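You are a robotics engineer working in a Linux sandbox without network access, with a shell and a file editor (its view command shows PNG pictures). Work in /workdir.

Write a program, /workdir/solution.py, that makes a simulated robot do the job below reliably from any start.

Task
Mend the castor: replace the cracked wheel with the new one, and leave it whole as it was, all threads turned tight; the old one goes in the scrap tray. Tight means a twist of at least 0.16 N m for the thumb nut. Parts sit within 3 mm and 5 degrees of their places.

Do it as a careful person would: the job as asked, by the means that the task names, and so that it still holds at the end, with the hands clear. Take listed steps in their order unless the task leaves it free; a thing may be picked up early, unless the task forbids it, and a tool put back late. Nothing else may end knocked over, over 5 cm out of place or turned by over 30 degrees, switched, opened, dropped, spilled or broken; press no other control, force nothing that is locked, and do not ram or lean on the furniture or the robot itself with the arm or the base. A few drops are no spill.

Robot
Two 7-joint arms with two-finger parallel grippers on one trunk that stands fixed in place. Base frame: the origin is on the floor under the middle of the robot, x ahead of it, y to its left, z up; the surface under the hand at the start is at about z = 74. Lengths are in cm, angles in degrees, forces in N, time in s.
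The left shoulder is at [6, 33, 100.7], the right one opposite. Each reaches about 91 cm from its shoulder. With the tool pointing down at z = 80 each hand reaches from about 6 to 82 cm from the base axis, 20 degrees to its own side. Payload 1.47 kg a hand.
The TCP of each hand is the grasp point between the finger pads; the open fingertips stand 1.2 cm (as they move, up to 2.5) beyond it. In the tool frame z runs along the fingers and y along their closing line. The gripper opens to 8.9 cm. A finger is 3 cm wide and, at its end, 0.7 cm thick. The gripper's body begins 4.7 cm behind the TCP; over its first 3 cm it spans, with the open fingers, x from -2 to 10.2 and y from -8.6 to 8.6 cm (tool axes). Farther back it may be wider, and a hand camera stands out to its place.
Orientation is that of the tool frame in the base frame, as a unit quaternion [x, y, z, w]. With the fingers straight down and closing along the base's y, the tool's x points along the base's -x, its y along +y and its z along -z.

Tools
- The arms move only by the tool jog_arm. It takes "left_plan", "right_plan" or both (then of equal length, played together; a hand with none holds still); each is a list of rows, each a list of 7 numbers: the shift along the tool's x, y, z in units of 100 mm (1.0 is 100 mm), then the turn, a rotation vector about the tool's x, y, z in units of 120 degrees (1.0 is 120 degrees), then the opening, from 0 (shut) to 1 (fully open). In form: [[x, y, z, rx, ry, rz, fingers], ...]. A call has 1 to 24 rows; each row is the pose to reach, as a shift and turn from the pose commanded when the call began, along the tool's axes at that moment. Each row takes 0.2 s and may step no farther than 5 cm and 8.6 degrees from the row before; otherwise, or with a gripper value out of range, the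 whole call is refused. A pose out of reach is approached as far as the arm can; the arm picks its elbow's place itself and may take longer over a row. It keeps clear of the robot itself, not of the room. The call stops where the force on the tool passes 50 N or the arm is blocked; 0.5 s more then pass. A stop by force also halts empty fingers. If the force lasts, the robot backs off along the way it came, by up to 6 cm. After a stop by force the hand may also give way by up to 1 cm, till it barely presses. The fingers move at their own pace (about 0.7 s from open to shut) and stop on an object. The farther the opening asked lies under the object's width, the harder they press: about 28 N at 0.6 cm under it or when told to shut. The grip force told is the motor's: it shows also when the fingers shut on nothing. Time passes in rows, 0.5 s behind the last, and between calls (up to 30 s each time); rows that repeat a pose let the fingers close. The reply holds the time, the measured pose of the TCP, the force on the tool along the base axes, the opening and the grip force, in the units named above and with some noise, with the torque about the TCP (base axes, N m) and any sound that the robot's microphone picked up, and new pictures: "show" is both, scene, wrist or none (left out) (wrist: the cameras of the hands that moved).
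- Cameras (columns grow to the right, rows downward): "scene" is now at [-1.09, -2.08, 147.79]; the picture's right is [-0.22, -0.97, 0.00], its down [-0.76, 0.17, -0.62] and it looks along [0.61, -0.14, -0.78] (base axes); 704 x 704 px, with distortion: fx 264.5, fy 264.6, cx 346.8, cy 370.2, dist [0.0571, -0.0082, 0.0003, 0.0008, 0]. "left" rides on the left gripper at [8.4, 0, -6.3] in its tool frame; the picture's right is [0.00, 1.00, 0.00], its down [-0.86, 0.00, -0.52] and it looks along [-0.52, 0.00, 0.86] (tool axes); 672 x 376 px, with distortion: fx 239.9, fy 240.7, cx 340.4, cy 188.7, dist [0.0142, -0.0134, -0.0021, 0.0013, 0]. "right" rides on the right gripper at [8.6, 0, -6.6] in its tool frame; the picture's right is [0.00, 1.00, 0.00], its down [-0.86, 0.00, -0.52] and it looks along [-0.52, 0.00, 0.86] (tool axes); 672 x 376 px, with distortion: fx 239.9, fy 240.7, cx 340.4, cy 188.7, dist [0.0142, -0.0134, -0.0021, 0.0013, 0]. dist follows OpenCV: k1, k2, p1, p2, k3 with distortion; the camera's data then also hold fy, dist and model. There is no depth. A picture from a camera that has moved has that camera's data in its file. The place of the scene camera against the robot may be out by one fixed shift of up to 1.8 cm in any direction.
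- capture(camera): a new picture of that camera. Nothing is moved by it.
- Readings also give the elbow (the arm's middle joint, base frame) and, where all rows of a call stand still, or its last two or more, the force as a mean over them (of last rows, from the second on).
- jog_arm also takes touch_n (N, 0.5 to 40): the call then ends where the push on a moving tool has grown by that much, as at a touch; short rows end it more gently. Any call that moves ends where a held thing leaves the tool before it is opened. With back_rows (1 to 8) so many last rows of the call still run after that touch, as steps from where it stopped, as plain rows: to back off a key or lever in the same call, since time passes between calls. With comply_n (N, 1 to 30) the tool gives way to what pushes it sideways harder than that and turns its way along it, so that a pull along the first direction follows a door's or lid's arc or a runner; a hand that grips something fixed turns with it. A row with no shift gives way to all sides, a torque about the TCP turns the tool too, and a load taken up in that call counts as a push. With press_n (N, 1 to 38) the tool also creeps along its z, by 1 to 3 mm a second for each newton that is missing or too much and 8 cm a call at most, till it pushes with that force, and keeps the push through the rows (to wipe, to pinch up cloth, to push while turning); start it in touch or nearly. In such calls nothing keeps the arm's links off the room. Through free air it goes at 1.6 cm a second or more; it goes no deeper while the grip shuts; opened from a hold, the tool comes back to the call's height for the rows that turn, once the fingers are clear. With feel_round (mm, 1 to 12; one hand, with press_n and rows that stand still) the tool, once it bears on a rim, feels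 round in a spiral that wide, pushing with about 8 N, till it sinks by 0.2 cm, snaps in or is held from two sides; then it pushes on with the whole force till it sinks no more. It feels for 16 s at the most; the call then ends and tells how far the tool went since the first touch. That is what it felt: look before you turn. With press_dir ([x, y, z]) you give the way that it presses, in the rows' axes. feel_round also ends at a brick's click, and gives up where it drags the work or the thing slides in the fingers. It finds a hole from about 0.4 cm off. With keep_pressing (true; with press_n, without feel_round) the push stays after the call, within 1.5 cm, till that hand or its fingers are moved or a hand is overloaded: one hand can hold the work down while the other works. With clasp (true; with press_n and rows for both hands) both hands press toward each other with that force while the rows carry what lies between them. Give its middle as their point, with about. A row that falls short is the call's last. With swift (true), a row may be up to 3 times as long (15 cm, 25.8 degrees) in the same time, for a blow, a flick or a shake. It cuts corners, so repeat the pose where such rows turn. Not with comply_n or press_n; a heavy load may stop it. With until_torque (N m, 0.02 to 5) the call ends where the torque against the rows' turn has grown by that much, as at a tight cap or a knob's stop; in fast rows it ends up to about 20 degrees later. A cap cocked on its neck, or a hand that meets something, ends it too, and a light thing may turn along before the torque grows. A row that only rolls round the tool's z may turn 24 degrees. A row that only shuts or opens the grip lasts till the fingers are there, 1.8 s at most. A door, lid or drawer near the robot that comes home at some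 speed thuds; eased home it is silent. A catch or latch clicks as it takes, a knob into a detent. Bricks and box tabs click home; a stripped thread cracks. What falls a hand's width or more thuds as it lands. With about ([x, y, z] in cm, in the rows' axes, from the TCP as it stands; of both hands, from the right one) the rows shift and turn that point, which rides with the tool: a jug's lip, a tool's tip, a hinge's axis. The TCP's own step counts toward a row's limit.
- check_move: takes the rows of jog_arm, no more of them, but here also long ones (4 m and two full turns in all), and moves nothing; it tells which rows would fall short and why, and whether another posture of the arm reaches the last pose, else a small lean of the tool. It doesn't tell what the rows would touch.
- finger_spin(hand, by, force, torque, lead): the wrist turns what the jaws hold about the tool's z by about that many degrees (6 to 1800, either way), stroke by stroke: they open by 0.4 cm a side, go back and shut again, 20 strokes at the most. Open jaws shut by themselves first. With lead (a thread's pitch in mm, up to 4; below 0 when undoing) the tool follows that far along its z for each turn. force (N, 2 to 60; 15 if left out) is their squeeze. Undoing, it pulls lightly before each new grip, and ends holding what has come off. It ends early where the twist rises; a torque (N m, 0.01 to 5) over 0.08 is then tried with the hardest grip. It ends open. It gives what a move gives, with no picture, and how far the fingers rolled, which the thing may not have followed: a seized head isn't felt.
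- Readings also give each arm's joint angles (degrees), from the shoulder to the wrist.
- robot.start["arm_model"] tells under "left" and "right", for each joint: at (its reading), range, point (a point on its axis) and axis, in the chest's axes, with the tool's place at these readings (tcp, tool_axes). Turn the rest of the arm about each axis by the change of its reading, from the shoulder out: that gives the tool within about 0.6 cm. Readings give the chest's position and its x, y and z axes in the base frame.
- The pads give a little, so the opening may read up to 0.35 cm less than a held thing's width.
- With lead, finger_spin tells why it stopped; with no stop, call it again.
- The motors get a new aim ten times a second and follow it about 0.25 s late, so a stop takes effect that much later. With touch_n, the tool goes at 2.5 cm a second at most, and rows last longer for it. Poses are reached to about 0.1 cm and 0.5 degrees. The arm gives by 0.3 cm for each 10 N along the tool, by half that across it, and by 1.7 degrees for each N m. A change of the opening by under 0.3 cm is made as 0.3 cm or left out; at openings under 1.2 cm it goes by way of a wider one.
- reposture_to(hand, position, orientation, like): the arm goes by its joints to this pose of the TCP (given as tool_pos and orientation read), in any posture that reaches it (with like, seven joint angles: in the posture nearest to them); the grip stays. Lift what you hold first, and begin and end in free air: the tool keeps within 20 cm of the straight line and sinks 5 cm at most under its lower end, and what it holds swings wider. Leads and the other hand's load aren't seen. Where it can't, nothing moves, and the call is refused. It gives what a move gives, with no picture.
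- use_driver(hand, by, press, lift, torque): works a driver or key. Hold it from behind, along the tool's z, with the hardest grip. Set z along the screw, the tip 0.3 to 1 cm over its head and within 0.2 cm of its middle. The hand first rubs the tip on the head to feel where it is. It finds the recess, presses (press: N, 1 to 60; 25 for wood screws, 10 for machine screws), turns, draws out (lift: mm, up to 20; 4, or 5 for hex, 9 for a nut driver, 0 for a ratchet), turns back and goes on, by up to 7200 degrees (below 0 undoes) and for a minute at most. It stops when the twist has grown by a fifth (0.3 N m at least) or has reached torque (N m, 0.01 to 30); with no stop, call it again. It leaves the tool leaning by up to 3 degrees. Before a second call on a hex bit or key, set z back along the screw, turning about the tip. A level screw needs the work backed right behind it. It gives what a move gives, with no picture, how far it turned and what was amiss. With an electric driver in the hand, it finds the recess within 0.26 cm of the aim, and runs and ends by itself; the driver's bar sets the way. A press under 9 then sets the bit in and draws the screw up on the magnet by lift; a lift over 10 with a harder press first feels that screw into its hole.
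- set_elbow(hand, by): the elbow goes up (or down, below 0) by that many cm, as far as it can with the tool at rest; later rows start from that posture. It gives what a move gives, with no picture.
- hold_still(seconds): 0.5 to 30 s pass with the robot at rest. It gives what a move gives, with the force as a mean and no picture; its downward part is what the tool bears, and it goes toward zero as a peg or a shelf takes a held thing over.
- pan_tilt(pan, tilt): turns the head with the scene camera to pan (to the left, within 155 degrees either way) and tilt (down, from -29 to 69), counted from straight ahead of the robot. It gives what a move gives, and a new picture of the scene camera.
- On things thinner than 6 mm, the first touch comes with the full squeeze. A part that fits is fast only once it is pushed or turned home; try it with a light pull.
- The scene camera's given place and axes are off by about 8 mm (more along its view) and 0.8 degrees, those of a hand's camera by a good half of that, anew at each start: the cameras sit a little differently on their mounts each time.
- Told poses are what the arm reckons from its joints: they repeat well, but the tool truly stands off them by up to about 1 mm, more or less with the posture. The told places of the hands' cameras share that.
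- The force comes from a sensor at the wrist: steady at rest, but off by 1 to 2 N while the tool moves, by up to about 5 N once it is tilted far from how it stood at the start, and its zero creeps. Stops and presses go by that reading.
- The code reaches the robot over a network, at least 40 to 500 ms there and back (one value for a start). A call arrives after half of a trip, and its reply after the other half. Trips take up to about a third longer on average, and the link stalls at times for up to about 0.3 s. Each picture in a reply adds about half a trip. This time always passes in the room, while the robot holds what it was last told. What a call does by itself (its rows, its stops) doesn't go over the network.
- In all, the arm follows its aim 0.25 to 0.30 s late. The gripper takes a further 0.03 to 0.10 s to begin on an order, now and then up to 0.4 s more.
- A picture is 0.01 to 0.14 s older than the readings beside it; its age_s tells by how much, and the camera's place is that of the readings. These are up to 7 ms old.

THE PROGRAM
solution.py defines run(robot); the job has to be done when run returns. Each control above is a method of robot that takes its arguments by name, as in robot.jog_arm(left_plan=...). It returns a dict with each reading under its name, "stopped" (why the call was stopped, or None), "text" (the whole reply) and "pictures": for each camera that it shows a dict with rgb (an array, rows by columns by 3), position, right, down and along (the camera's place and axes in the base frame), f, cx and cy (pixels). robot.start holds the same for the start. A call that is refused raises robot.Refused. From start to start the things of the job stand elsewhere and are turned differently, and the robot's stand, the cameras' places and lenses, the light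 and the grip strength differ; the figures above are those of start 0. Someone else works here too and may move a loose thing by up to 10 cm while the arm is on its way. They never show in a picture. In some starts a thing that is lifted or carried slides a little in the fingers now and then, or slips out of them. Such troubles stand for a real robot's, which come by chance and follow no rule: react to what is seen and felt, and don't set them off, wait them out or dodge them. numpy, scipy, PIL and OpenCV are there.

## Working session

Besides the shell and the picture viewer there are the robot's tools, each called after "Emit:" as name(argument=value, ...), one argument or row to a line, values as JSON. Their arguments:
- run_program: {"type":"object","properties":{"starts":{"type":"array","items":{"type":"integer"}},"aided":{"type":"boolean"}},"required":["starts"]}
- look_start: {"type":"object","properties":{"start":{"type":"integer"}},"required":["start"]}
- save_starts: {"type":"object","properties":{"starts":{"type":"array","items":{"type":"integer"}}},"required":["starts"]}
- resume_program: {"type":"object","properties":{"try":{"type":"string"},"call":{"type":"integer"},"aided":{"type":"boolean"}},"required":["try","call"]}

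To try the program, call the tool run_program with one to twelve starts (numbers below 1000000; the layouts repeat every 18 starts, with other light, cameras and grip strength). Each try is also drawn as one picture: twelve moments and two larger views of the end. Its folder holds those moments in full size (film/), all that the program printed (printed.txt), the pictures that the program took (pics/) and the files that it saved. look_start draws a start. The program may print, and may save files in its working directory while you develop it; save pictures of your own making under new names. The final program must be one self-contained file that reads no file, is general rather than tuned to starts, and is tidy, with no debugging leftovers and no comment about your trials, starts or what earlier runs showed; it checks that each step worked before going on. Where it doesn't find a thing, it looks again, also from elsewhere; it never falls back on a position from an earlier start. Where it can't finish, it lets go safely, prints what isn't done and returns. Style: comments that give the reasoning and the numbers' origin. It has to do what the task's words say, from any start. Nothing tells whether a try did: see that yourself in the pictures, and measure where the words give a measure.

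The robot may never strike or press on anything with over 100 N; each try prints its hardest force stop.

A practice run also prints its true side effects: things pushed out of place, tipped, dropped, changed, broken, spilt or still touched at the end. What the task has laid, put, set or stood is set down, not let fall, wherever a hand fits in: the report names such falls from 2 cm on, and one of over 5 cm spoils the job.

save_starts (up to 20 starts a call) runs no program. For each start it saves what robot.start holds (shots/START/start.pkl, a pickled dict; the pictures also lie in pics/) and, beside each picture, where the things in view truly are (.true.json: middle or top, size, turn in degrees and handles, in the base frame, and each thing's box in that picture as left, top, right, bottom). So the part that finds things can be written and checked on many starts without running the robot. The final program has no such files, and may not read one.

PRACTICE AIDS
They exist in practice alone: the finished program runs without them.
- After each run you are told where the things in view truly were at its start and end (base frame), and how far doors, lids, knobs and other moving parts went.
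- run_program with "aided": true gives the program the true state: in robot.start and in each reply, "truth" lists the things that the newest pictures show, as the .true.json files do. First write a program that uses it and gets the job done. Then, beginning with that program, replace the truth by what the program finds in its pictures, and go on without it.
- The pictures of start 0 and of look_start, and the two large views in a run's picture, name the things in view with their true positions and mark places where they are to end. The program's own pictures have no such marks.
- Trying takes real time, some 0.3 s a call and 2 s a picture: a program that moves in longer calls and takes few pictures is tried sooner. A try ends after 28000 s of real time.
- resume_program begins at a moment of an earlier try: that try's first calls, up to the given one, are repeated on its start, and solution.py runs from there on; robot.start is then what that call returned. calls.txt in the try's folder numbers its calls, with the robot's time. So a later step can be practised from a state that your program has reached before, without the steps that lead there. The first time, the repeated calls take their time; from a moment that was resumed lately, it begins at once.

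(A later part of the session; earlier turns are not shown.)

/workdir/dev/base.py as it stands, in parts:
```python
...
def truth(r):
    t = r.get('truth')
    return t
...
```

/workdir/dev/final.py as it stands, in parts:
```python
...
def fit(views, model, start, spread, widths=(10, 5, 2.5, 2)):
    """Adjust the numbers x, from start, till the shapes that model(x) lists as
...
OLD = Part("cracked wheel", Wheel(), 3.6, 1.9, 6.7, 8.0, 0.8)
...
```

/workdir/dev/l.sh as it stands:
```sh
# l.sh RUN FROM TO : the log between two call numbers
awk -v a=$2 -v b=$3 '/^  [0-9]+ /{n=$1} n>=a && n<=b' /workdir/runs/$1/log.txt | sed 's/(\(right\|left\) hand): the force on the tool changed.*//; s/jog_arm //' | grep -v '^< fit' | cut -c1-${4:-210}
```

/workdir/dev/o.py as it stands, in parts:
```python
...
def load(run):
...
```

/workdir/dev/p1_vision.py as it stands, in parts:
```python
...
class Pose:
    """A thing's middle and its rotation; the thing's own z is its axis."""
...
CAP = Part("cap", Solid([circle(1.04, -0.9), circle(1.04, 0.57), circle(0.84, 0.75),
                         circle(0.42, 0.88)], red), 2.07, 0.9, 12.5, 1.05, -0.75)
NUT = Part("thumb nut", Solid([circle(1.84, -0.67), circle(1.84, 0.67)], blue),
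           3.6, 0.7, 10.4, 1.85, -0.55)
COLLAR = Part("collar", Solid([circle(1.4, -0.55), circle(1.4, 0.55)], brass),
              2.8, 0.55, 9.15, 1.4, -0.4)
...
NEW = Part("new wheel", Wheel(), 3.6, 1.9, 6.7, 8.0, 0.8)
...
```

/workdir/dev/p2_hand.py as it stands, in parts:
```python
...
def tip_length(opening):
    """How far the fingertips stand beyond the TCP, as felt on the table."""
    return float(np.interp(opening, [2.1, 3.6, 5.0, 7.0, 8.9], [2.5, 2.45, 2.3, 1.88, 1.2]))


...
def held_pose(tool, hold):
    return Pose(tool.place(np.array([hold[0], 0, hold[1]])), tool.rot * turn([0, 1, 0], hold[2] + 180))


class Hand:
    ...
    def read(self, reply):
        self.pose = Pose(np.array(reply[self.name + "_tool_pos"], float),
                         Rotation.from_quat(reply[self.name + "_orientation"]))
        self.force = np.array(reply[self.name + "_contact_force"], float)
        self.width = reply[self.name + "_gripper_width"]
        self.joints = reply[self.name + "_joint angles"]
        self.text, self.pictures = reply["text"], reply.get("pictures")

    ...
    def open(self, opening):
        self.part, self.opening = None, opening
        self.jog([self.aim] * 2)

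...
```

View /tmp/v.png

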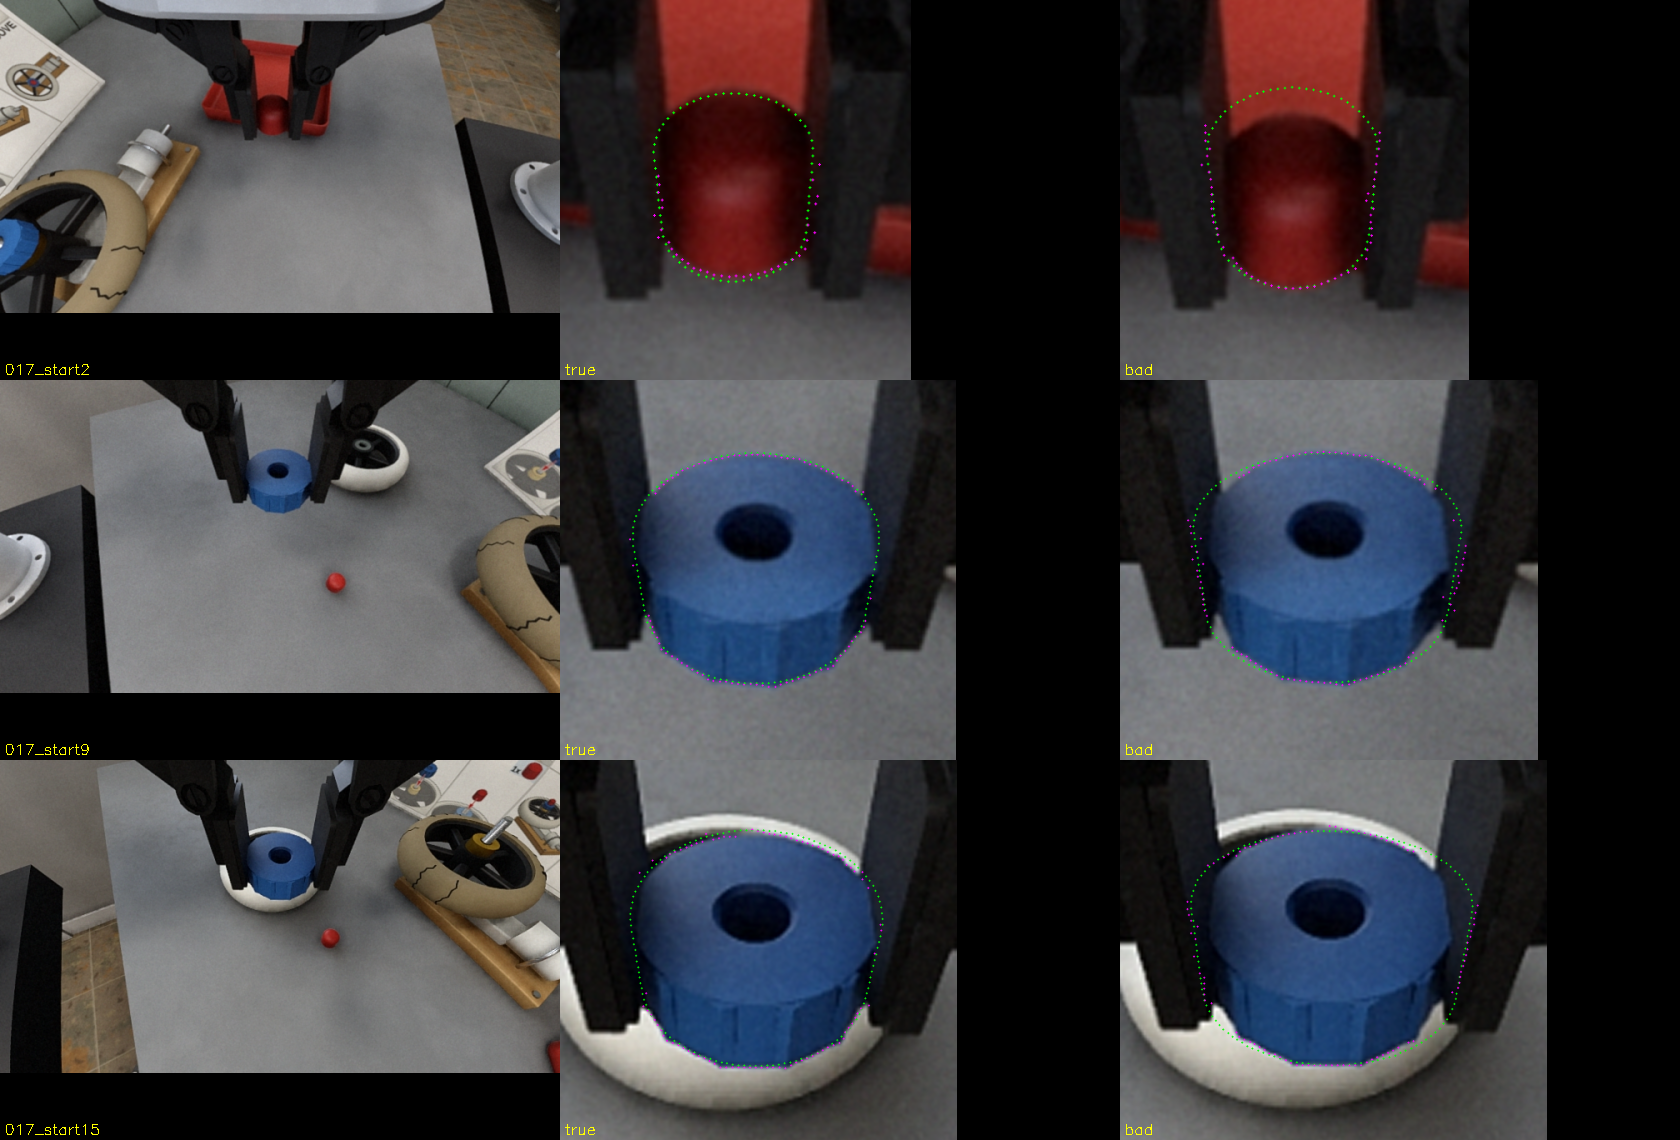

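```bash
cd /workdir; cat > dev/t3.py <<'EOF'
# true holds, by grip
import sys,pickle,re
exec(open('/workdir/dev/p1_vision.py').read()); exec(open('/workdir/dev/p2_hand.py').read())
N={'cap': 'axle cap', 'thumb nut': 'thumb nut', 'collar': 'brass collar', 'cracked wheel': 'cracked wheel', 'new wheel': 'new wheel'}
for run in sys.argv[1:]:
    reads=pickle.load(open(run+'/reads.pkl','rb')); out=[]
    for l in open(run+'/log.txt'):
        m=re.match(r'HOLD (\d+) (.*?) ok=(\w+) (fresh)? hold (\[.*?\])',l)
        if l.startswith('!!') and 'in the way' not in l: out.append('   '+l[:90].strip())
        if not m: continue
        r,h=reads[int(m[1])]; t=[t for t in r['truth'] if t['name']==N[m[2]] and 'centre' in t]
        if not t: continue
        R=Rotation.from_quat(r[h+'_orientation']); p=R.inv().apply(np.array(t[0]['centre'])-r[h+'_tool_pos']); e=eval(m[5])
        part={'cap':CAP,'thumb nut':NUT,'collar':COLLAR}.get(m[2],NEW); nom=tip_length(part.width)+part.tips
        if abs(p[0])>.2 or abs(p[2]-nom)>.2 or t[0]['tilt']>3 or abs(e[0]-p[0])>.15 or abs(e[1]-p[2])>.2 or m[3]!='True':
            out.append(f"   {m[1]} {m[2]} {m[3]} {m[4] or ''} true {p.round(2)} nom {nom:.2f} tilt {t[0]['tilt']} tool {180-Pose(0,R).tilt:.0f} est {e}")
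    print(run); print('\n'.join(out[:16]))
EOF
python3 dev/t3.py runs/017_start{4,5,6,7,8,9,10,11,12,15,17}
```

```text
runs/017_start4
   41 cap False  true [-0.05 -0.09  1.64] nom 1.75 tilt 0 tool 0 est [0.02, 1.7, 0.01]
runs/017_start5
   38 cap False  true [-0.08  0.06  1.71] nom 1.75 tilt 0 tool 0 est [-0.04, 1.74, 0.13]
   !! 125 t=439.1 SNAG in reach_for: the fingers met something on their way to the new wheel
   !! 153 t=487.9 SNAG in put_down: the new wheel has left the fingers
   177 new wheel True  true [-0.06 -0.    3.5 ] nom 3.25 tilt 0 tool 0 est [0.0, 3.48, 0.38]
   207 new wheel True  true [ 0.03 -0.02  3.25] nom 3.25 tilt 2 tool 3 est [0.2, 3.33, 4.52]
runs/017_start6
   41 cap False  true [-0.02  0.02  1.74] nom 1.75 tilt 1 tool 0 est [-0.03, 1.78, 0.22]
runs/017_start7

runs/017_start8
   !! 95 t=378.0 SNAG in draw_off: the cracked wheel has left the fingers
   !! 111 t=409.4 SNAG in draw_off: the cracked wheel has left the fingers
   129 cracked wheel True  true [-0.03  0.06  3.88] nom 3.25 tilt 0 tool 0 est [0.01, 3.88, 0.45]
   !! 225 t=615.7 SNAG in pick: the collar has left the fingers
   !! 245 t=652.7 SNAG in pick: the fingers shut to 0.0 cm, not on the collar
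runs/017_start9
   62 thumb nut True  true [-0.02  0.02  2.08] nom 1.90 tilt 1 tool 0 est [0.62, 1.45, 8.13]
   72 thumb nut True  true [0.03 0.   2.03] nom 1.90 tilt 8 tool 8 est [0.03, 2.06, 0.97]
   !! 132 t=465.1 SNAG in pick: the fingers shut to 0.0 cm, not on the cracked wheel
   173 cracked wheel True  true [-0.07 -0.03  3.63] nom 3.25 tilt 0 tool 0 est [-0.03, 3.67, 0.19]
runs/017_start10
   157 cracked wheel False fresh true [-0.64 -0.11  3.07] nom 3.25 tilt 0 tool 10 est [-0.08, 3.46, -0.8]
   161 cracked wheel True  true [-0.65  0.08  3.03] nom 3.25 tilt 9 tool 1 est [-0.55, 3.06, -9.53]
   193 cracked wheel False fresh true [-0.76 -0.02  3.03] nom 3.25 tilt 0 tool 10 est [-0.1, 3.38, -0.7]
   197 cracked wheel True  true [-0.77  0.06  3.03] nom 3.25 tilt 9 tool 1 est [-0.65, 3.06, -9.74]
   229 cracked wheel False fresh true [-0.15  0.13  3.19] nom 3.25 tilt 0 tool 0 est [-0.01, 3.29, 0.42]
   265 cracked wheel False fresh true [0.6  0.06 3.21] nom 3.25 tilt 0 tool 10 est [0.12, 3.55, 0.83]
   271 cracked wheel True  true [0.32 0.05 3.3 ] nom 3.25 tilt 9 tool 1 est [0.45, 3.22, 9.86]
   303 cracked wheel False fresh true [0.36 0.05 3.18] nom 3.25 tilt 0 tool 5 est [-0.12, 3.56, -3.54]
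   309 cracked wheel True  true [0.14 0.13 3.17] nom 3.25 tilt 9 tool 4 est [0.24, 3.14, 4.96]
runs/017_start11
   !! 157 t=495.4 SNAG in pick: the new wheel has left the fingers
   182 new wheel True  true [-0.07 -0.06  3.76] nom 3.25 tilt 0 tool 0 est [0.01, 3.82, 0.56]
   184 new wheel True  true [-0.06 -0.06  3.8 ] nom 3.25 tilt 0 tool 0 est [0.01, 3.82, 0.56]
   187 new wheel True  true [-0.01 -0.14  3.83] nom 3.25 tilt 0 tool 1 est [0.01, 3.82, 0.56]
   !! 251 t=650.5 SNAG in pick: the thumb nut has left the fingers
   328 cap True  true [-0.1  -0.11  1.48] nom 1.75 tilt 0 tool 0 est [-0.11, 1.61, -4.07]
   330 cap True  true [-0.14 -0.09  1.48] nom 1.75 tilt 4 tool 4 est [-0.1, 1.61, -4.07]
   333 cap True  true [-0.12 -0.01  1.46] nom 1.75 tilt 4 tool 4 est [-0.1, 1.61, -4.07]
runs/017_start12
   41 cap True  true [ 0.11 -0.04  1.54] nom 1.75 tilt 0 tool 0 est [-0.08, 1.7, -1.01]
   64 thumb nut True  true [-0.03 -0.02  2.19] nom 1.90 tilt 0 tool 0 est [0.82, 1.36, 11.07]
   74 thumb nut True  true [-0.01 -0.09  2.2 ] nom 1.90 tilt 11 tool 11 est [0.43, 1.78, 7.0]
   92 collar True  true [-0.02 -0.07  1.91] nom 2.08 tilt 0 tool 0 est [-0.58, 2.88, 11.73]
   !! 207 t=564.2 SNAG in thread_on: the collar has left the fingers
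   236 collar True  true [-0.03 -0.07  2.74] nom 2.08 tilt 0 tool 0 est [-0.12, 2.95, -2.87]
   238 collar True  true [-0.01 -0.05  2.75] nom 2.08 tilt 4 tool 3 est [-0.14, 2.95, -2.87]
   241 collar True  true [ 0.02 -0.05  2.75] nom 2.08 tilt 4 tool 3 est [-0.14, 2.95, -2.87]
   323 cap True  true [ 0.01 -0.04  1.39] nom 1.75 tilt 0 tool 0 est [-0.14, 1.64, -1.04]
   325 cap True  true [-0.03 -0.    1.44] nom 1.75 tilt 1 tool 1 est [-0.12, 1.64, -1.04]
   328 cap True  true [-0.05 -0.07  1.38] nom 1.75 tilt 1 tool 1 est [-0.12, 1.64, -1.04]
runs/017_start15
   64 thumb nut True  true [ 0.01 -0.04  2.02] nom 1.90 tilt 1 tool 0 est [0.72, 1.33, 11.34]
   74 thumb nut True  true [-0.04  0.02  2.02] nom 1.90 tilt 11 tool 11 est [0.77, 1.29, 11.56]
   84 thumb nut True  true [-0.01 -0.04  2.06] nom 1.90 tilt 11 tool 11 est [-0.03, 2.13, 0.47]
runs/017_start17
```

```bash
cd /workdir; sh dev/l.sh 017_start10 96 345 | grep -E '^(SEEN|HOLD|!!|> (step|scrap|put_|find_tray|pick)|< (find_tray|fit_tray|plan_grip))' | cut -c1-170
```

```text
HOLD 96 cracked wheel ok=True  hold [-0.04, 3.25, 0.01] est Pose([38.52, -0.99, 89.42],tilt 0.3) err [0.02, 0.01, -0.08] true tilt 1
> step()
> scrap()
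> find_tray()
SEEN 116 cracked wheel Pose([38.42, -0.99, 75.83],tilt 0.0) share 0.97 err [-0.18, 0.01, -0.07] true [38.6, -1.0, 75.9] tilt 0
> pick(right, cracked wheel, [53.96, -33.19, 74.33])
< plan_grip = Pose([38.42, -0.99, 79.08],tilt 180.0)
HOLD 122 cracked wheel ok=True fresh hold [-0.06, 3.29, 0.04] est Pose([38.46, -1.01, 75.84],tilt 0.1) err [-0.14, -0.01, -0.06] true tilt 0
> put_down(right, [53.96, -33.19, 74.33])
HOLD 127 cracked wheel ok=True  hold [-0.04, 3.17, -0.03] est Pose([53.98, -33.18, 89.6],tilt 0.3) err [-0.02, 0.02, 0.0] true tilt 0
SEEN 139 cracked wheel Pose([53.69, -33.04, 76.02],tilt 9.1) share 0.59 err [-0.41, 0.26, -0.28] true [54.1, -33.3, 76.3] tilt 0
> step()
> scrap()
> find_tray()
SEEN 151 cracked wheel Pose([53.7, -33.03, 76.01],tilt 9.0) share 0.57 err [-0.4, 0.27, -0.29] true [54.1, -33.3, 76.3] tilt 0
> pick(right, cracked wheel, [53.93, -33.2, 74.33])
< plan_grip = Pose([54.07, -33.23, 79.26],tilt 170.0)
HOLD 157 cracked wheel ok=False fresh hold [-0.08, 3.46, -0.8] est Pose([53.7, -33.01, 76.01],tilt 8.9) err [-0.5, 0.39, -0.29] true tilt 0
> put_down(right, [53.93, -33.2, 74.33])
HOLD 161 cracked wheel ok=True  hold [-0.55, 3.06, -9.53] est Pose([53.92, -33.7, 89.67],tilt 8.6) err [-0.08, 0.1, -0.03] true tilt 9
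SEEN 175 cracked wheel Pose([53.75, -33.02, 75.99],tilt 8.8) share 0.58 err [-0.35, 0.18, -0.31] true [54.1, -33.2, 76.3] tilt 0
> step()
> scrap()
> find_tray()
SEEN 187 cracked wheel Pose([53.75, -32.99, 76.09],tilt 9.3) share 0.57 err [-0.35, 0.21, -0.21] true [54.1, -33.2, 76.3] tilt 0
> pick(right, cracked wheel, [53.94, -33.18, 74.33])
< plan_grip = Pose([54.14, -33.18, 79.33],tilt 170.0)
HOLD 193 cracked wheel ok=False fresh hold [-0.1, 3.38, -0.7] est Pose([53.77, -32.98, 76.08],tilt 9.2) err [-0.63, 0.32, -0.22] true tilt 0
> put_down(right, [53.94, -33.18, 74.33])
HOLD 197 cracked wheel ok=True  hold [-0.65, 3.06, -9.74] est Pose([54.04, -33.78, 89.67],tilt 9.0) err [-0.06, 0.12, -0.03] true tilt 9
SEEN 211 cracked wheel Pose([53.77, -33.03, 75.96],tilt 8.8) share 0.58 err [-0.33, 0.27, -0.34] true [54.1, -33.3, 76.3] tilt 0
> step()
> scrap()
> find_tray()
SEEN 223 cracked wheel Pose([54.06, -33.17, 76.2],tilt 0.5) share 0.81 err [-0.04, 0.13, -0.1] true [54.1, -33.3, 76.3] tilt 0
> pick(right, cracked wheel, [53.94, -33.16, 74.33])
< plan_grip = Pose([54.06, -33.18, 79.46],tilt 180.0)
HOLD 229 cracked wheel ok=False fresh hold [-0.01, 3.29, 0.42] est Pose([54.07, -33.16, 76.2],tilt 0.6) err [-0.13, 0.14, -0.1] true tilt 0
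> put_down(right, [53.94, -33.16, 74.33])
HOLD 233 cracked wheel ok=True  hold [-0.04, 3.21, -0.18] est Pose([53.98, -33.14, 89.53],tilt 0.6) err [-0.02, 0.06, 0.03] true tilt 1
SEEN 245 cracked wheel Pose([53.71, -33.04, 76.04],tilt 9.2) share 0.58 err [-0.39, 0.26, -0.26] true [54.1, -33.3, 76.3] tilt 0
> step()
> scrap()
> find_tray()
SEEN 257 cracked wheel Pose([53.7, -33.04, 76.04],tilt 9.2) share 0.58 err [-0.4, 0.26, -0.26] true [54.1, -33.3, 76.3] tilt 0
> pick(right, cracked wheel, [53.93, -33.15, 74.33])
< plan_grip = Pose([54.09, -33.21, 79.28],tilt 170.0)
HOLD 265 cracked wheel ok=False fresh hold [0.12, 3.55, 0.83] est Pose([53.74, -32.93, 76.04],tilt 9.3) err [-0.46, 0.27, -0.26] true tilt 0
> put_down(right, [53.93, -33.15, 74.33])
HOLD 271 cracked wheel ok=True  hold [0.45, 3.22, 9.86] est Pose([53.95, -32.77, 89.58],tilt 9.1) err [-0.05, 0.13, 0.08] true tilt 9
SEEN 283 cracked wheel Pose([53.63, -33.07, 76.05],tilt 9.1) share 0.58 err [-0.37, 0.23, -0.25] true [54.0, -33.3, 76.3] tilt 0
> step()
> scrap()
> find_tray()
SEEN 295 cracked wheel Pose([53.63, -33.11, 75.96],tilt 8.7) share 0.58 err [-0.37, 0.19, -0.34] true [54.0, -33.3, 76.3] tilt 0
> pick(right, cracked wheel, [53.94, -33.17, 74.33])
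< plan_grip = Pose([53.96, -33.25, 79.28],tilt 175.0)
HOLD 303 cracked wheel ok=False fresh hold [-0.12, 3.56, -3.54] est Pose([53.65, -33.04, 75.96],tilt 8.7) err [-0.45, 0.26, -0.34] true tilt 0
> put_down(right, [53.94, -33.17, 74.33])
HOLD 309 cracked wheel ok=True  hold [0.24, 3.14, 4.96] est Pose([53.97, -32.8, 89.63],tilt 8.6) err [-0.13, 0.1, 0.03] true tilt 9
SEEN 321 cracked wheel Pose([54.02, -33.2, 76.22],tilt 0.5) share 0.81 err [-0.08, 0.1, -0.08] true [54.1, -33.3, 76.3] tilt 0
> step()
> put_on(new wheel)
SEEN 330 new wheel Pose([65.37, 24.7, 75.83],tilt 0.0) share 0.90 err [-0.03, 0.0, -0.07] true [65.4, 24.7, 75.9] tilt 0
> pick(left, new wheel, [61.01, 0.03, 80.65])
< plan_grip = Pose([65.37, 24.7, 79.08],tilt 180.0)
HOLD 336 new wheel ok=True fresh hold [-0.01, 3.3, -0.08] est Pose([65.39, 24.7, 75.83],tilt 0.1) err [-0.01, 0.0, -0.07] true tilt 0
HOLD 341 new wheel ok=True  hold [-0.02, 3.3, -0.08] est Pose([60.98, 0.02, 89.31],tilt 0.1) err [-0.02, 0.02, -0.09] true tilt 0
HOLD 343 new wheel ok=True  hold [-0.02, 3.3, -0.08] est Pose([61.02, 0.02, 88.98],tilt 0.1) err [0.02, 0.02, -0.12] true tilt 0
```

```bash
cd /workdir; sh dev/l.sh 017_start5 113 128 170 | grep -v '^[<>]'; echo ...; sh dev/l.sh 017_start5 146 170 170 | grep -v '^[<>]'; echo; sh dev/l.sh 017_start8 90 112 250 | grep -v '^[<>]'
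```

```text
  113 415.9 r  p[52.34, -32.04, 92.67] F[-0.2, -0.1, -0.2] w8.89 g0.0 J[-14, 2, 16, 122, -1, 56, -90] 
  114 418.0 r  p[53.91, -50.09, 105.95] F[-0.2, -0.1, -0.4] w8.89 g0.1 J[-24, 6, 5, 95, 0, 79, -90] 
  115 419.1 pan_tilt None 
      T new wheel [64.1, 17.9, 75.9] 0; brass col [47.5, -8.0, 74.5] 0; thumb nut [41.5, -20.5, 74.7] 0; axle cap [46.6, -15.1, 74.9] 0; cracked w [52.8, -32.0, 76.3] 0
  116 420.4 pan_tilt None 
      T new wheel [64.1, 17.9, 75.9] 0; brass col [47.5, -8.0, 74.5] 0; thumb nut [41.5, -20.5, 74.7] 0; axle cap [46.6, -15.1, 74.9] 0; cracked w [52.8, -32.0, 76.3] 0
  117 424.2 l  p[63.56, 17.26, 92.7] F[0.0, 0.1, -0.1] w8.89 g0.0 J[23, 26, -10, 89, 5, 65, -148] 
  118 425.3 l  p[63.49, 17.14, 89.37] F[0.0, -0.5, 0.5] w8.89 g0.1 J[23, 28, -10, 91, 5, 61, -148] 
  119 426.1 l {'show': 'wrist'} p[63.5, 17.13, 89.41] F[-0.1, -0.3, 0.3] w8.89 g0.1 J[23, 28, -10, 91, 5, 61, -148] 
      T new wheel [64.1, 17.9, 75.9] 0; brass col [47.5, -8.0, 74.5] 0; thumb nut [41.5, -20.5, 74.7] 0; axle cap [46.6, -15.1, 74.9] 0; cracked w [52.8, -32.0, 76.3] 0
  120 428.6 l  p[63.82, 18.07, 89.43] F[0.0, 0.0, -0.1] w8.89 g0.0 J[30, 30, -20, 91, 11, 62, -97] 
  121 429.4 l {'show': 'wrist'} p[63.82, 18.07, 89.44] F[0.0, -0.1, -0.1] w8.89 g0.1 J[30, 30, -20, 91, 11, 62, -97] 
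      T new wheel [64.1, 17.9, 75.9] 0; brass col [47.5, -8.0, 74.5] 0; thumb nut [41.5, -20.5, 74.7] 0; axle cap [46.6, -15.1, 74.9] 0; cracked w [52.8, -32.0, 76.3] 0
SEEN 121 new wheel Pose([64.06, 17.91, 75.84],tilt 0.0) share 0.86 err [-0.04, 0.01, -0.06] true [64.1, 17.9, 75.9] tilt 0
  122 431.1 l  p[63.82, 18.08, 92.62] F[-0.1, -0.4, -0.4] w8.89 g0.0 J[30, 28, -20, 88, 10, 66, -96] 
  123 432.1 l  p[64.03, 17.94, 90.9] F[0.0, -0.3, 0.2] w5.38 g0.1 J[30, 29, -19, 89, 10, 64, -96] 
  124 436.8 l {'touch_n': 4} p[64.1, 17.9, 81.59] F[0.3, 0.1, 0.3] w5.38 g0.1 J[28, 36, -17, 94, 12, 52, -98] 
  125 439.1 l {'touch_n': 3.0} p[64.11, 17.84, 80.03] F[0.1, 0.0, 0.6] w5.38 g0.5 J[29, 38, -18, 95, 14, 50, -98] ["stopped in row 8 
!! 125 t=439.1 SNAG in reach_for: the fingers met something on their way to the new wheel
  126 440.3 l  p[64.11, 17.84, 80.02] F[0.1, -0.3, 0.0] w7.22 g0.1 J[29, 38, -18, 95, 14, 50, -98] 
  127 443.8 l {'touch_n': 15} p[64.09, 17.89, 86.87] F[-0.1, -0.2, 0.1] w7.22 g0.0 J[29, 32, -18, 92, 11, 58, -97] 
  128 447.0 l {'touch_n': 15} p[64.09, 17.88, 92.77] F[0.2, 0.2, 0.5] w7.22 g0.2 J[29, 28, -18, 87, 9, 66, -96] 
...
  146 474.1 l  p[60.49, 24.83, 90.93] F[-0.3, 0.0, 0.3] w5.38 g0.1 J[31, 20, -25, 103, 10, 59, -97] 
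  147 478.8 l {'touch_n': 4} p[60.5, 24.82, 81.59] F[-0.1, 0.1, 0.2] w5.38 g0.1 J[30, 28, -23, 108, 15, 47, -100] 
  148 481.4 l {'touch_n': 3.0} p[60.49, 24.8, 79.07] F[0.1, -0.3, 0.4] w5.38 g0.1 J[29, 31, -22, 108, 16, 44, -101] 
  149 483.1 l  p[60.5, 24.8, 79.08] F[-1.4, 0.3, 3.3] w3.43 g27.4 J[29, 31, -22, 108, 16, 44, -101] 
  150 483.9 l {'show': 'wrist'} p[60.5, 24.8, 79.08] F[-0.2, 0.2, 0.9] w3.43 g27.7 J[29, 31, -22, 108, 16, 44, -101] 
      T new wheel [60.5, 24.9, 75.9] 0; brass col [47.5, -8.0, 74.5] 0; thumb nut [41.5, -20.5, 74.7] 0; axle cap [46.6, -15.1, 74.9] 0; cracked w [52.8, -32.0, 76.3] 0
HOLD 150 new wheel ok=True fresh hold [-0.06, 3.24, 0.22] est Pose([60.51, 24.87, 75.84],tilt 0.1) err [0.01, -0.03, -0.06] true tilt 0
  151 484.9 l  p[60.48, 24.79, 80.04] F[0.0, 0.0, -1.8] w3.43 g27.7 J[29, 30, -22, 108, 15, 45, -100] 
  152 486.7 l  p[60.4, 24.88, 90.96] F[0.1, 0.0, -1.8] w3.43 g28.1 J[30, 20, -24, 103, 9, 59, -96] 
  153 487.9 l  p[60.48, 24.87, 92.77] F[-0.2, -0.1, 0.5] w0.0 g22.9 J[30, 19, -24, 101, 8, 62, -96] ['heard: thud', 'stopped in row 1 (left hand): the held thing left the
!! 153 t=487.9 SNAG in put_down: the new wheel has left the fingers
  154 489.4 l  p[60.47, 24.87, 92.75] F[-0.2, 0.0, 0.7] w1.79 g0.0 J[30, 19, -24, 101, 8, 62, -96] 
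  155 490.4 r  p[53.92, -50.04, 105.93] F[0.2, 0.0, -0.6] w8.89 g0.1 J[-24, 6, 5, 95, 0, 79, -90] 
  156 492.9 l  p[53.98, 50.01, 105.94] F[0.4, -0.3, 0.3] w8.89 g0.1 J[14, 7, -36, 95, 4, 79, -93] 
  157 493.9 pan_tilt None 
      T new wheel [60.5, 24.9, 75.9] 0; brass col [47.5, -8.0, 74.5] 0; thumb nut [41.5, -20.5, 74.7] 0; axle cap [46.6, -15.1, 74.9] 0; cracked w [52.8, -32.0, 76.3] 0
  158 497.8 l  p[60.5, 24.94, 92.71] F[-0.3, -0.2, 0.3] w8.89 g0.0 J[26, 18, -19, 101, 7, 62, -150] 
  159 499.6 l  p[60.5, 24.91, 89.45] F[0.2, 0.2, 0.5] w8.89 g0.1 J[25, 20, -18, 104, 8, 57, -150] 
  160 500.5 l {'show': 'wrist'} p[60.51, 24.91, 89.45] F[-0.1, 0.2, 0.4] w8.89 g0.2 J[25, 20, -18, 104, 8, 57, -150] 
      T new wheel [60.5, 24.9, 75.9] 0; brass col [47.5, -8.0, 74.5] 0; thumb nut [41.5, -20.5, 74.7] 0; axle cap [46.6, -15.1, 74.9] 0; cracked w [52.8, -32.0, 76.3] 0
  161 502.9 l  p[60.18, 24.95, 89.43] F[0.1, 0.2, 0.3] w8.89 g0.1 J[32, 21, -27, 105, 11, 57, -98] 
  162 503.8 l {'show': 'wrist'} p[60.18, 24.95, 89.42] F[0.1, 0.1, 0.1] w8.89 g0.0 J[32, 21, -27, 105, 11, 57, -98] 
      T new wheel [60.5, 24.9, 75.9] 0; brass col [47.5, -8.0, 74.5] 0; thumb nut [41.5, -20.5, 74.7] 0; axle cap [46.6, -15.1, 74.9] 0; cracked w [52.8, -32.0, 76.3] 0
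SEEN 162 new wheel Pose([60.52, 24.91, 75.84],tilt 0.0) share 0.84 err [0.02, 0.01, -0.06] true [60.5, 24.9, 75.9] tilt 0
  163 506.5 l  p[60.48, 24.91, 89.49] F[0.0, 0.0, 0.2] w8.89 g0.0 J[24, 20, -17, 104, 7, 57, -150] 
  164 507.4 l {'show': 'wrist'} p[60.48, 24.91, 89.48] F[0.2, -0.1, 0.3] w8.89 g0.0 J[24, 20, -17, 104, 7, 57, -149] 
      T new wheel [60.5, 24.9, 75.9] 0; brass col [47.5, -8.0, 74.5] 0; thumb nut [41.5, -20.5, 74.7] 0; axle cap [46.6, -15.1, 74.9] 0; cracked w [52.8, -32.0, 76.3] 0
  165 509.8 l  p[60.16, 24.88, 89.43] F[-0.3, 0.1, 0.5] w8.89 g0.2 J[32, 21, -26, 105, 11, 57, -97] 
  166 510.7 l {'show': 'wrist'} p[60.17, 24.86, 89.43] F[-0.2, 0.0, 0.7] w8.89 g0.0 J[32, 21, -26, 105, 11, 57, -97] 
      T new wheel [60.5, 24.9, 75.9] 0; brass col [47.5, -8.0, 74.5] 0; thumb nut [41.5, -20.5, 74.7] 0; axle cap [46.6, -15.1, 74.9] 0; cracked w [52.8, -32.0, 76.3] 0
SEEN 166 new wheel Pose([60.52, 24.91, 75.84],tilt 0.0) share 0.84 err [0.02, 0.01, -0.06] true [60.5, 24.9, 75.9] tilt 0
  167 512.0 l  p[60.09, 24.88, 92.73] F[-0.1, 0.1, 0.4] w8.89 g0.0 J[32, 18, -27, 102, 9, 62, -96] 
  168 513.0 l  p[60.6, 24.93, 90.98] F[0.4, 0.0, 0.2] w5.38 g0.1 J[31, 20, -26, 103, 10, 59, -97] 
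  169 517.7 l {'touch_n': 4} p[60.48, 24.82, 81.65] F[0.0, -0.2, 0.4] w5.38 g0.0 J[31, 28, -24, 108, 16, 47, -100] 
  170 520.3 l {'touch_n': 3.0} p[60.49, 24.89, 79.04] F[-0.1, 0.0, 0.6] w5.38 g0.1 J[30, 31, -23, 108, 17, 44, -101] 

  90 367.5 l  p[61.06, -0.01, 92.68] F[0.1, 0.2, 0.5] w5.4 g0.0 J[18, 38, 20, 72, -13, 72, -83] 
  91 368.5 l  p[61.09, -0.07, 91.01] F[-0.3, 0.0, 0.6] w5.4 g0.1 J[18, 39, 20, 73, -13, 70, -83] 
  92 371.4 l {'touch_n': 4} p[61.07, -0.04, 86.43] F[0.0, 0.1, 0.9] w5.4 g0.0 J[17, 41, 20, 78, -14, 64, -82] 
  93 374.0 l {'touch_n': 3.0} p[61.05, -0.05, 83.98] F[0.0, 0.4, 0.8] w5.4 g0.1 J[17, 43, 19, 79, -15, 61, -82] 
  94 375.6 l  p[61.05, -0.06, 84.0] F[0.0, 0.4, 0.7] w3.48 g27.6 J[17, 43, 19, 79, -15, 61, -82] 
  95 378.0 l {'touch_n': 10} p[60.98, -0.08, 88.79] F[-2.1, 0.4, 1.8] w0.96 g20.2 J[18, 40, 20, 76, -14, 67, -82] ['stopped in row 10 (left hand): the held thing left the tool; the commanded pose is now the measured one']
!! 95 t=378.0 SNAG in draw_off: the cracked wheel has left the fingers
  96 379.2 l  p[60.98, -0.09, 88.79] F[-0.3, 0.3, 0.4] w2.72 g0.0 J[18, 40, 20, 76, -14, 67, -82] 
  97 381.8 l {'touch_n': 15} p[60.99, -0.1, 92.79] F[-0.3, 0.2, 1.0] w2.72 g0.0 J[18, 38, 20, 72, -13, 73, -83] 
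  98 382.8 r  p[54.02, -49.95, 106.08] F[0.2, 0.1, 0.3] w8.88 g0.0 J[-11, 6, -9, 94, 1, 80, -91] 
  99 386.6 l  p[53.93, 50.01, 105.97] F[0.0, 0.1, 0.7] w8.88 g0.0 J[-18, 6, -1, 95, 0, 79, -90] 
  100 387.7 pan_tilt None 
      T new wheel [66.7, 27.9, 75.9] 0; brass col [39.0, 7.0, 74.5] 0; thumb nut [38.0, 16.0, 74.7] 0; axle cap [44.0, 12.0, 74.9] 0; cracked w [61.0, 0.0, 80.7] 0
  101 391.1 l  p[60.97, -0.11, 92.82] F[-0.4, -0.3, 0.6] w8.88 g0.1 J[15, 39, 25, 72, -16, 73, -137] 
  102 392.3 l  p[60.97, -0.08, 89.52] F[-0.2, 0.2, 0.7] w8.88 g0.0 J[14, 40, 24, 75, -16, 68, -136] 
  103 393.1 l {'show': 'wrist'} p[60.96, -0.08, 89.53] F[-0.2, 0.1, 0.5] w8.88 g0.0 J[14, 40, 24, 75, -16, 68, -136] 
      T new wheel [66.7, 27.9, 75.9] 0; brass col [39.0, 7.0, 74.5] 0; thumb nut [38.0, 16.0, 74.7] 0; axle cap [44.0, 12.0, 74.9] 0; cracked w [61.0, 0.0, 80.7] 0
  104 395.5 l  p[60.64, 0.17, 89.52] F[-0.1, 0.1, 0.5] w8.88 g0.0 J[20, 37, 15, 78, -10, 66, -85] 
  105 396.3 l {'show': 'wrist'} p[60.64, 0.18, 89.5] F[-0.1, -0.2, 0.6] w8.88 g0.0 J[20, 37, 15, 78, -10, 66, -85] 
      T new wheel [66.7, 27.9, 75.9] 0; brass col [39.0, 7.0, 74.5] 0; thumb nut [38.0, 16.0, 74.7] 0; axle cap [44.0, 12.0, 74.9] 0; cracked w [61.0, 0.0, 80.7] 0
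SEEN 105 cracked wheel Pose([61.02, -0.04, 80.73],tilt 0.0) share 0.77 err [0.02, -0.04, 0.03] true [61.0, 0.0, 80.7] tilt 0
  106 398.8 l  p[60.66, 0.19, 92.73] F[-0.1, 0.1, 0.5] w8.88 g0.0 J[20, 36, 16, 74, -10, 71, -85] 
  107 400.0 l  p[60.99, 0.01, 90.97] F[-0.1, 0.1, 0.5] w5.4 g0.0 J[20, 38, 15, 74, -10, 69, -85] 
  108 403.6 l {'touch_n': 4} p[61.04, -0.05, 86.43] F[-0.4, -0.1, 0.6] w5.4 g0.0 J[20, 40, 15, 78, -11, 63, -84] 
  109 406.2 l {'touch_n': 3.0} p[60.99, -0.05, 83.95] F[0.0, -0.1, 0.7] w5.4 g0.0 J[20, 42, 15, 79, -11, 60, -84] 
  110 407.8 l  p[60.99, -0.06, 83.96] F[0.1, -0.1, 0.8] w3.44 g27.6 J[20, 42, 15, 79, -11, 60, -84] 
  111 409.4 l {'touch_n': 10} p[61.04, -0.01, 86.75] F[-0.8, 0.9, 1.3] w0.96 g17.6 J[20, 40, 15, 78, -11, 64, -84] ['stopped in row 6 (left hand): the held thing left the tool; the commanded pose is now the measured one']
!! 111 t=409.4 SNAG in draw_off: the cracked wheel has left the fingers
  112 410.6 l  p[61.04, -0.01, 86.75] F[-0.4, 0.0, 0.8] w2.72 g0.0 J[20, 40, 15, 78, -11, 64, -84] 
```

```bash
cd /workdir; f() { sh dev/l.sh $1 $2 $3 230 | grep -v '^[<>]' | sed 's/J\[[^]]*\]//' | awk '/^      T/{t=$0; next} /^(SEEN|HOLD)/{print; next} {print}' | cut -c1-190; echo; }; f 017_start8 221 226 ; f 017_start8 234 258 | grep -E '^(SEEN|HOLD|!!)'; f 017_start11 153 157; f 017_start11 158 182 | grep -E '^(SEEN|HOLD|!!)'; f 017_start11 247 251; f 017_start11 252 275 | grep -E '^(SEEN|HOLD|!!)'; f 017_start12 201 207;  f 017_start12 208 246 | grep -E '^(SEEN|HOLD|!!)'; f 017_start9 120 175 | grep -E '^(SEEN|HOLD|!!)'; f 017_start12 316 332 | grep -E '^(SEEN|HOLD|!!)'
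```

```text
  221 610.3 l {'touch_n': 3.0} p[39.08, 6.96, 76.66] F[-0.3, 0.0, 0.5] w4.64 g0.1  
  222 611.9 l  p[39.08, 6.96, 76.66] F[-0.4, 0.2, 0.7] w2.72 g27.5  
  223 612.8 l {'show': 'wrist'} p[39.08, 6.96, 76.66] F[-0.4, 0.1, 0.5] w2.72 g28.3  
HOLD 223 collar ok=True fresh hold [0.01, 2.1, -0.15] est Pose([39.07, 6.95, 74.56],tilt 0.1) err [0.07, -0.05, 0.06] true tilt 0
  224 613.7 l  p[38.99, 7.0, 77.67] F[-0.5, 0.1, -0.1] w2.72 g28.0  
  225 615.7 l  p[39.05, 6.95, 90.75] F[-0.2, 0.2, 0.3] w0.0 g22.8  ['heard: thud', 'stopped in row 7 (left hand): the held thing left the tool; the commanded pose is now the measured one']
!! 225 t=615.7 SNAG in pick: the collar has left the fingers
  226 616.9 l  p[39.05, 6.96, 90.73] F[-0.2, 0.0, 0.4] w1.8 g0.0  

SEEN 235 collar Pose([39.06, 6.99, 74.56],tilt 0.0) share 0.92 err [-0.04, -0.01, 0.06] true [39.1, 7.0, 74.5] tilt 0
SEEN 239 collar Pose([39.05, 6.97, 74.56],tilt 0.0) share 0.92 err [-0.05, -0.03, 0.06] true [39.1, 7.0, 74.5] tilt 0
!! 245 t=652.7 SNAG in pick: the fingers shut to 0.0 cm, not on the collar
  153 490.5 l {'touch_n': 3.0} p[66.05, 28.04, 79.09] F[1.8, 0.8, -0.4] w5.43 g0.1  
  154 491.9 l  p[66.06, 28.04, 79.11] F[2.2, 0.9, -0.3] w3.45 g27.9  
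  155 492.7 l {'show': 'wrist'} p[66.06, 28.04, 79.11] F[1.6, 1.0, -0.4] w3.45 g28.3  
HOLD 155 new wheel ok=True fresh hold [-0.08, 3.25, 0.32] est Pose([66.07, 28.14, 75.86],tilt 0.0) err [-0.13, -0.06, -0.04] true tilt 0
  156 493.8 l  p[66.03, 28.05, 80.1] F[1.8, 0.7, -2.3] w3.45 g27.5  
  157 495.4 l  p[66.12, 28.12, 90.24] F[2.0, 0.6, 0.1] w0.0 g22.6  ['stopped in row 6 (left hand): the held thing left the tool; the commanded pose is now the measured one']
!! 157 t=495.4 SNAG in pick: the new wheel has left the fingers

SEEN 167 new wheel Pose([65.98, 28.09, 75.86],tilt 0.0) share 0.90 err [-0.12, -0.11, -0.04] true [66.1, 28.2, 75.9] tilt 0
SEEN 171 new wheel Pose([65.98, 28.11, 75.86],tilt 0.0) share 0.91 err [-0.12, -0.09, -0.04] true [66.1, 28.2, 75.9] tilt 0
HOLD 177 new wheel ok=True fresh hold [-0.03, 3.28, 0.25] est Pose([65.99, 28.21, 75.86],tilt 0.1) err [-0.11, -0.09, -0.04] true tilt 0
HOLD 182 new wheel ok=True  hold [0.01, 3.82, 0.56] est Pose([70.91, 9.85, 88.94],tilt 0.4) err [-0.09, -0.05, -0.06] true tilt 0
  247 645.2 l {'touch_n': 3.0} p[50.95, 14.9, 76.57] F[1.7, 0.8, -0.2] w5.36 g0.2  
  248 646.8 l  p[50.95, 14.9, 76.57] F[1.8, 0.8, 0.0] w3.48 g28.1  
  249 647.6 l {'show': 'wrist'} p[50.95, 14.9, 76.57] F[1.7, 1.1, -0.1] w3.48 g27.8  
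HOLD 249 thumb nut ok=True fresh hold [0.03, 1.91, -0.0] est Pose([50.94, 14.88, 74.66],tilt 0.0) err [-0.06, -0.02, -0.04] true tilt 0
  250 648.5 l  p[50.94, 14.82, 77.53] F[2.1, 1.1, -0.5] w3.48 g27.6  
  251 650.5 l  p[50.92, 14.82, 90.57] F[1.7, 0.5, -0.2] w0.0 g22.3  ['heard: thud', 'stopped in row 7 (left hand): the held thing left the tool; the commanded pose is now the measured one']
!! 251 t=650.5 SNAG in pick: the thumb nut has left the fingers

SEEN 261 thumb nut Pose([50.43, 14.92, 74.66],tilt 0.0) share 0.87 err [-0.17, -0.08, -0.04] true [50.6, 15.0, 74.7] tilt 0
SEEN 265 thumb nut Pose([50.43, 14.94, 74.66],tilt 0.0) share 0.89 err [-0.17, -0.06, -0.04] true [50.6, 15.0, 74.7] tilt 0
HOLD 272 thumb nut ok=True fresh hold [-0.01, 1.88, -0.16] est Pose([50.46, 14.91, 74.66],tilt 0.0) err [-0.14, -0.09, -0.04] true tilt 0
  201 556.5 l {'touch_n': 3.0} p[41.7, 15.38, 76.51] F[0.2, 0.3, 0.1] w4.65 g0.0  
  202 557.9 l  p[41.7, 15.38, 76.52] F[0.2, 0.2, 0.5] w2.76 g27.9  
  203 558.7 l {'show': 'wrist'} p[41.7, 15.38, 76.52] F[-0.1, 0.2, 0.1] w2.76 g28.1  
HOLD 203 collar ok=True fresh hold [-0.05, 2.09, 0.16] est Pose([41.72, 15.43, 74.43],tilt 0.0) err [0.02, 0.13, -0.07] true tilt 0
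  204 559.5 l  p[41.64, 15.42, 77.43] F[0.2, 0.2, -0.6] w2.76 g27.5  
  205 561.5 l  p[41.66, 15.4, 90.46] F[-0.4, 0.7, -0.4] w2.76 g27.6  
  206 562.6 l  p[41.66, 15.43, 92.69] F[0.3, 0.2, -0.3] w2.76 g28.1  
  207 564.2 l  p[59.21, 7.99, 92.79] F[0.0, -0.2, 0.5] w0.0 g23.2  ['heard: thud', 'stopped in row 6 (left hand): the held thing left the tool; the commanded pose is now the measured one']
!! 207 t=564.2 SNAG in thread_on: the collar has left the fingers

SEEN 220 collar Pose([53.86, 10.13, 74.43],tilt 0.0) share 0.89 err [-0.14, 0.03, -0.07] true [54.0, 10.1, 74.5] tilt 0
SEEN 224 collar Pose([53.88, 10.14, 74.43],tilt 0.0) share 0.89 err [-0.12, 0.04, -0.07] true [54.0, 10.1, 74.5] tilt 0
HOLD 231 collar ok=True fresh hold [-0.09, 2.13, 0.0] est Pose([53.93, 10.11, 74.43],tilt 0.1) err [-0.07, 0.01, -0.17] true tilt 0
HOLD 236 collar ok=True  hold [-0.12, 2.95, -2.87] est Pose([65.98, 5.11, 89.8],tilt 3.2) err [-0.02, 0.11, -0.2] true tilt 0
HOLD 238 collar ok=True  hold [-0.14, 2.95, -2.87] est Pose([66.01, 5.03, 87.6],tilt 0.2) err [0.01, 0.13, -0.2] true tilt 4
HOLD 241 collar ok=True  hold [-0.14, 2.95, -2.87] est Pose([66.02, 5.05, 86.5],tilt 0.2) err [0.02, 0.15, -0.2] true tilt 4
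SEEN 127 cracked wheel Pose([37.53, -6.97, 75.86],tilt 0.0) share 0.89 err [-0.07, 0.03, -0.04] true [37.6, -7.0, 75.9] tilt 0
!! 132 t=465.1 SNAG in pick: the fingers shut to 0.0 cm, not on the cracked wheel
SEEN 149 cracked wheel Pose([31.04, 0.04, 75.86],tilt 0.0) share 0.99 err [0.04, 0.04, -0.04] true [31.0, 0.0, 75.9] tilt 0
SEEN 162 cracked wheel Pose([30.96, 0.06, 75.86],tilt 0.0) share 0.94 err [-0.04, 0.06, -0.04] true [31.0, 0.0, 75.9] tilt 0
HOLD 168 cracked wheel ok=True fresh hold [-0.04, 3.26, 0.11] est Pose([31.0, 0.08, 75.86],tilt 0.0) err [0.0, -0.02, -0.04] true tilt 0
HOLD 173 cracked wheel ok=True  hold [-0.03, 3.67, 0.19] est Pose([51.83, -27.96, 88.96],tilt 0.4) err [0.03, 0.04, -0.04] true tilt 0
HOLD 318 cap ok=True fresh hold [-0.05, 1.78, 0.09] est Pose([48.87, 16.92, 74.78],tilt 0.2) err [-0.03, 0.02, -0.12] true tilt 0
HOLD 323 cap ok=True  hold [-0.14, 1.64, -1.04] est Pose([66.03, 5.14, 91.05],tilt 1.0) err [0.03, 0.14, -0.25] true tilt 0
HOLD 325 cap ok=True  hold [-0.12, 1.64, -1.04] est Pose([65.94, 4.98, 88.0],tilt 0.0) err [0.04, 0.08, -0.2] true tilt 1
HOLD 328 cap ok=True  hold [-0.12, 1.64, -1.04] est Pose([65.97, 5.09, 86.84],tilt 0.0) err [-0.03, 0.09, -0.26] true tilt 1
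```

```bash
cd /workdir; cat > dev/t4.py <<'EOF'
# in-hand fits, offline
exec(open('/workdir/dev/o.py').read()); exec(open('/workdir/dev/p2_hand.py').read())
N={'cap': ('axle cap',CAP), 'thumb nut': ('thumb nut',NUT), 'collar': ('brass collar',COLLAR), 'cracked wheel': ('cracked wheel',OLD), 'new wheel': ('new wheel',NEW)}
def cases(runs):
    for run in runs:
        V=load(run); k=0
        for l in open(run+'/log.txt'):
            m=re.match(r'HOLD (\d+) (.*?) ok=(\w+) (fresh)? hold (\[.*?\])',l)
            if not m: continue
            v=V[int(m[1])]; nm,part=N[m[2]]; t=v.truth.get(nm)
            if not t or abs(t['tilt']-(180-v.tool.tilt))>2.5: continue
            k+=1
            if run.endswith('start2') and k>3: break
            p=v.tool.rot.inv().apply(np.array(t['centre'])-v.tool.at)
            yield run,int(m[1]),v,part,p,bool(m[4])
if __name__=='__main__':
    C=[c for c in cases(sorted(glob.glob('runs/017*'))+['runs/015_start0','runs/015_start1']) if c[3] not in (OLD,NEW)]
    class Pinched:
        def __init__(s, solid, lim): s.solid, s.lim = solid, lim
        def marks(s, view, pose, width):
            m = s.solid.marks(view, pose, width); keep = np.abs(m[2][:, 0]) < s.lim
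            return [c[keep] for c in m]
    for lim,spread in ((.7,[.03,.5,1]),(.7,[.01,.5,.5]),(.85,[.03,.5,1]),(.55,[.03,.5,1]),(.7,[.5,.5,5]),(.85,[.5,.5,5])):
        R={}
        for run,n,v,part,p,fresh in C:
            nom=tip_length(part.width)+part.tips
            h,s=fit([v],lambda x:[(Pinched(part.shape,lim),held_pose(v.tool,x))],[0,nom,0],spread,(16,8,4,2))
            R.setdefault(part.name,[]).append([s,h[0]-p[0],h[1]-p[2],h[2]])
        print(lim,spread)
        for k,r in R.items():
            r=np.array(r); print('  ',k,len(r),'share',np.quantile(r[:,0],[0,.05,.25,.5]).round(2),'mean',r[:,1:].mean(0).round(2),'sd',r[:,1:].std(0).round(2),'max',np.abs(r[:,1:]).max(0).round(2))
EOF
time python3 dev/t4.py
```

```text
0.7 [0.03, 0.5, 1]
   cap 68 share [0.   0.35 0.76 0.87] mean [0.02 0.03 0.01] sd [0.06 0.05 0.03] max [0.15 0.2  0.12]
   thumb nut 70 share [0.6  0.73 0.9  0.92] mean [ 0.01  0.03 -0.05] sd [0.05 0.05 0.34] max [0.14 0.14 0.82]
   collar 67 share [0.68 0.89 0.93 0.96] mean [ 0.02  0.03 -0.19] sd [0.05 0.05 0.34] max [0.16 0.12 1.03]
0.7 [0.01, 0.5, 0.5]
   cap 68 share [0.   0.35 0.76 0.87] mean [0.03 0.03 0.  ] sd [0.06 0.06 0.01] max [0.15 0.2  0.03]
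   thumb nut 70 share [0.63 0.74 0.89 0.92] mean [ 0.01  0.03 -0.01] sd [0.05 0.05 0.17] max [0.14 0.14 0.39]
   collar 67 share [0.7  0.89 0.93 0.96] mean [ 0.01  0.03 -0.08] sd [0.05 0.05 0.13] max [0.17 0.13 0.32]
0.85 [0.03, 0.5, 1]
   cap 68 share [0.   0.29 0.77 0.85] mean [ 0.02  0.04 -0.04] sd [0.06 0.05 0.05] max [0.15 0.19 0.19]
   thumb nut 70 share [0.64 0.71 0.83 0.87] mean [ 0.    0.04 -0.09] sd [0.05 0.05 0.33] max [0.13 0.14 0.87]
   collar 67 share [0.69 0.87 0.91 0.94] mean [ 0.02  0.03 -0.18] sd [0.05 0.05 0.33] max [0.16 0.12 1.05]
0.55 [0.03, 0.5, 1]
   cap 68 share [0.   0.39 0.75 0.88] mean [0.03 0.03 0.02] sd [0.06 0.07 0.03] max [0.15 0.44 0.1 ]
   thumb nut 70 share [0.57 0.73 0.91 0.94] mean [ 0.01  0.03 -0.03] sd [0.05 0.05 0.35] max [0.14 0.14 0.82]
   collar 67 share [0.66 0.89 0.94 0.97] mean [ 0.02  0.03 -0.19] sd [0.05 0.05 0.32] max [0.16 0.12 0.97]
0.7 [0.5, 0.5, 5]
   cap 68 share [0.   0.34 0.78 0.88] mean [ 0.02  0.04 -0.34] sd [0.07 0.05 1.17] max [0.16 0.19 4.28]
   thumb nut 70 share [0.64 0.72 0.9  0.92] mean [-0.    0.04 -0.41] sd [0.06 0.06 0.6 ] max [0.3  0.18 2.73]
   collar 67 share [0.64 0.88 0.94 0.96] mean [0.01 0.05 0.16] sd [0.13 0.19 1.94] max [ 0.67  1.1  10.54]
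0.85 [0.5, 0.5, 5]
   cap 68 share [0.06 0.3  0.77 0.86] mean [ 0.    0.07 -1.58] sd [0.07 0.05 1.72] max [0.26 0.2  5.13]
   thumb nut 70 share [0.63 0.74 0.84 0.88] mean [-0.03  0.08 -0.88] sd [0.05 0.05 0.58] max [0.13 0.19 2.44]
   collar 67 share [0.65 0.88 0.92 0.94] mean [ 0.01  0.04 -0.11] sd [0.1  0.15 1.43] max [ 0.7   1.12 10.28]
real	1m33.934s
user	1m20.741s
sys	0m12.856s
```

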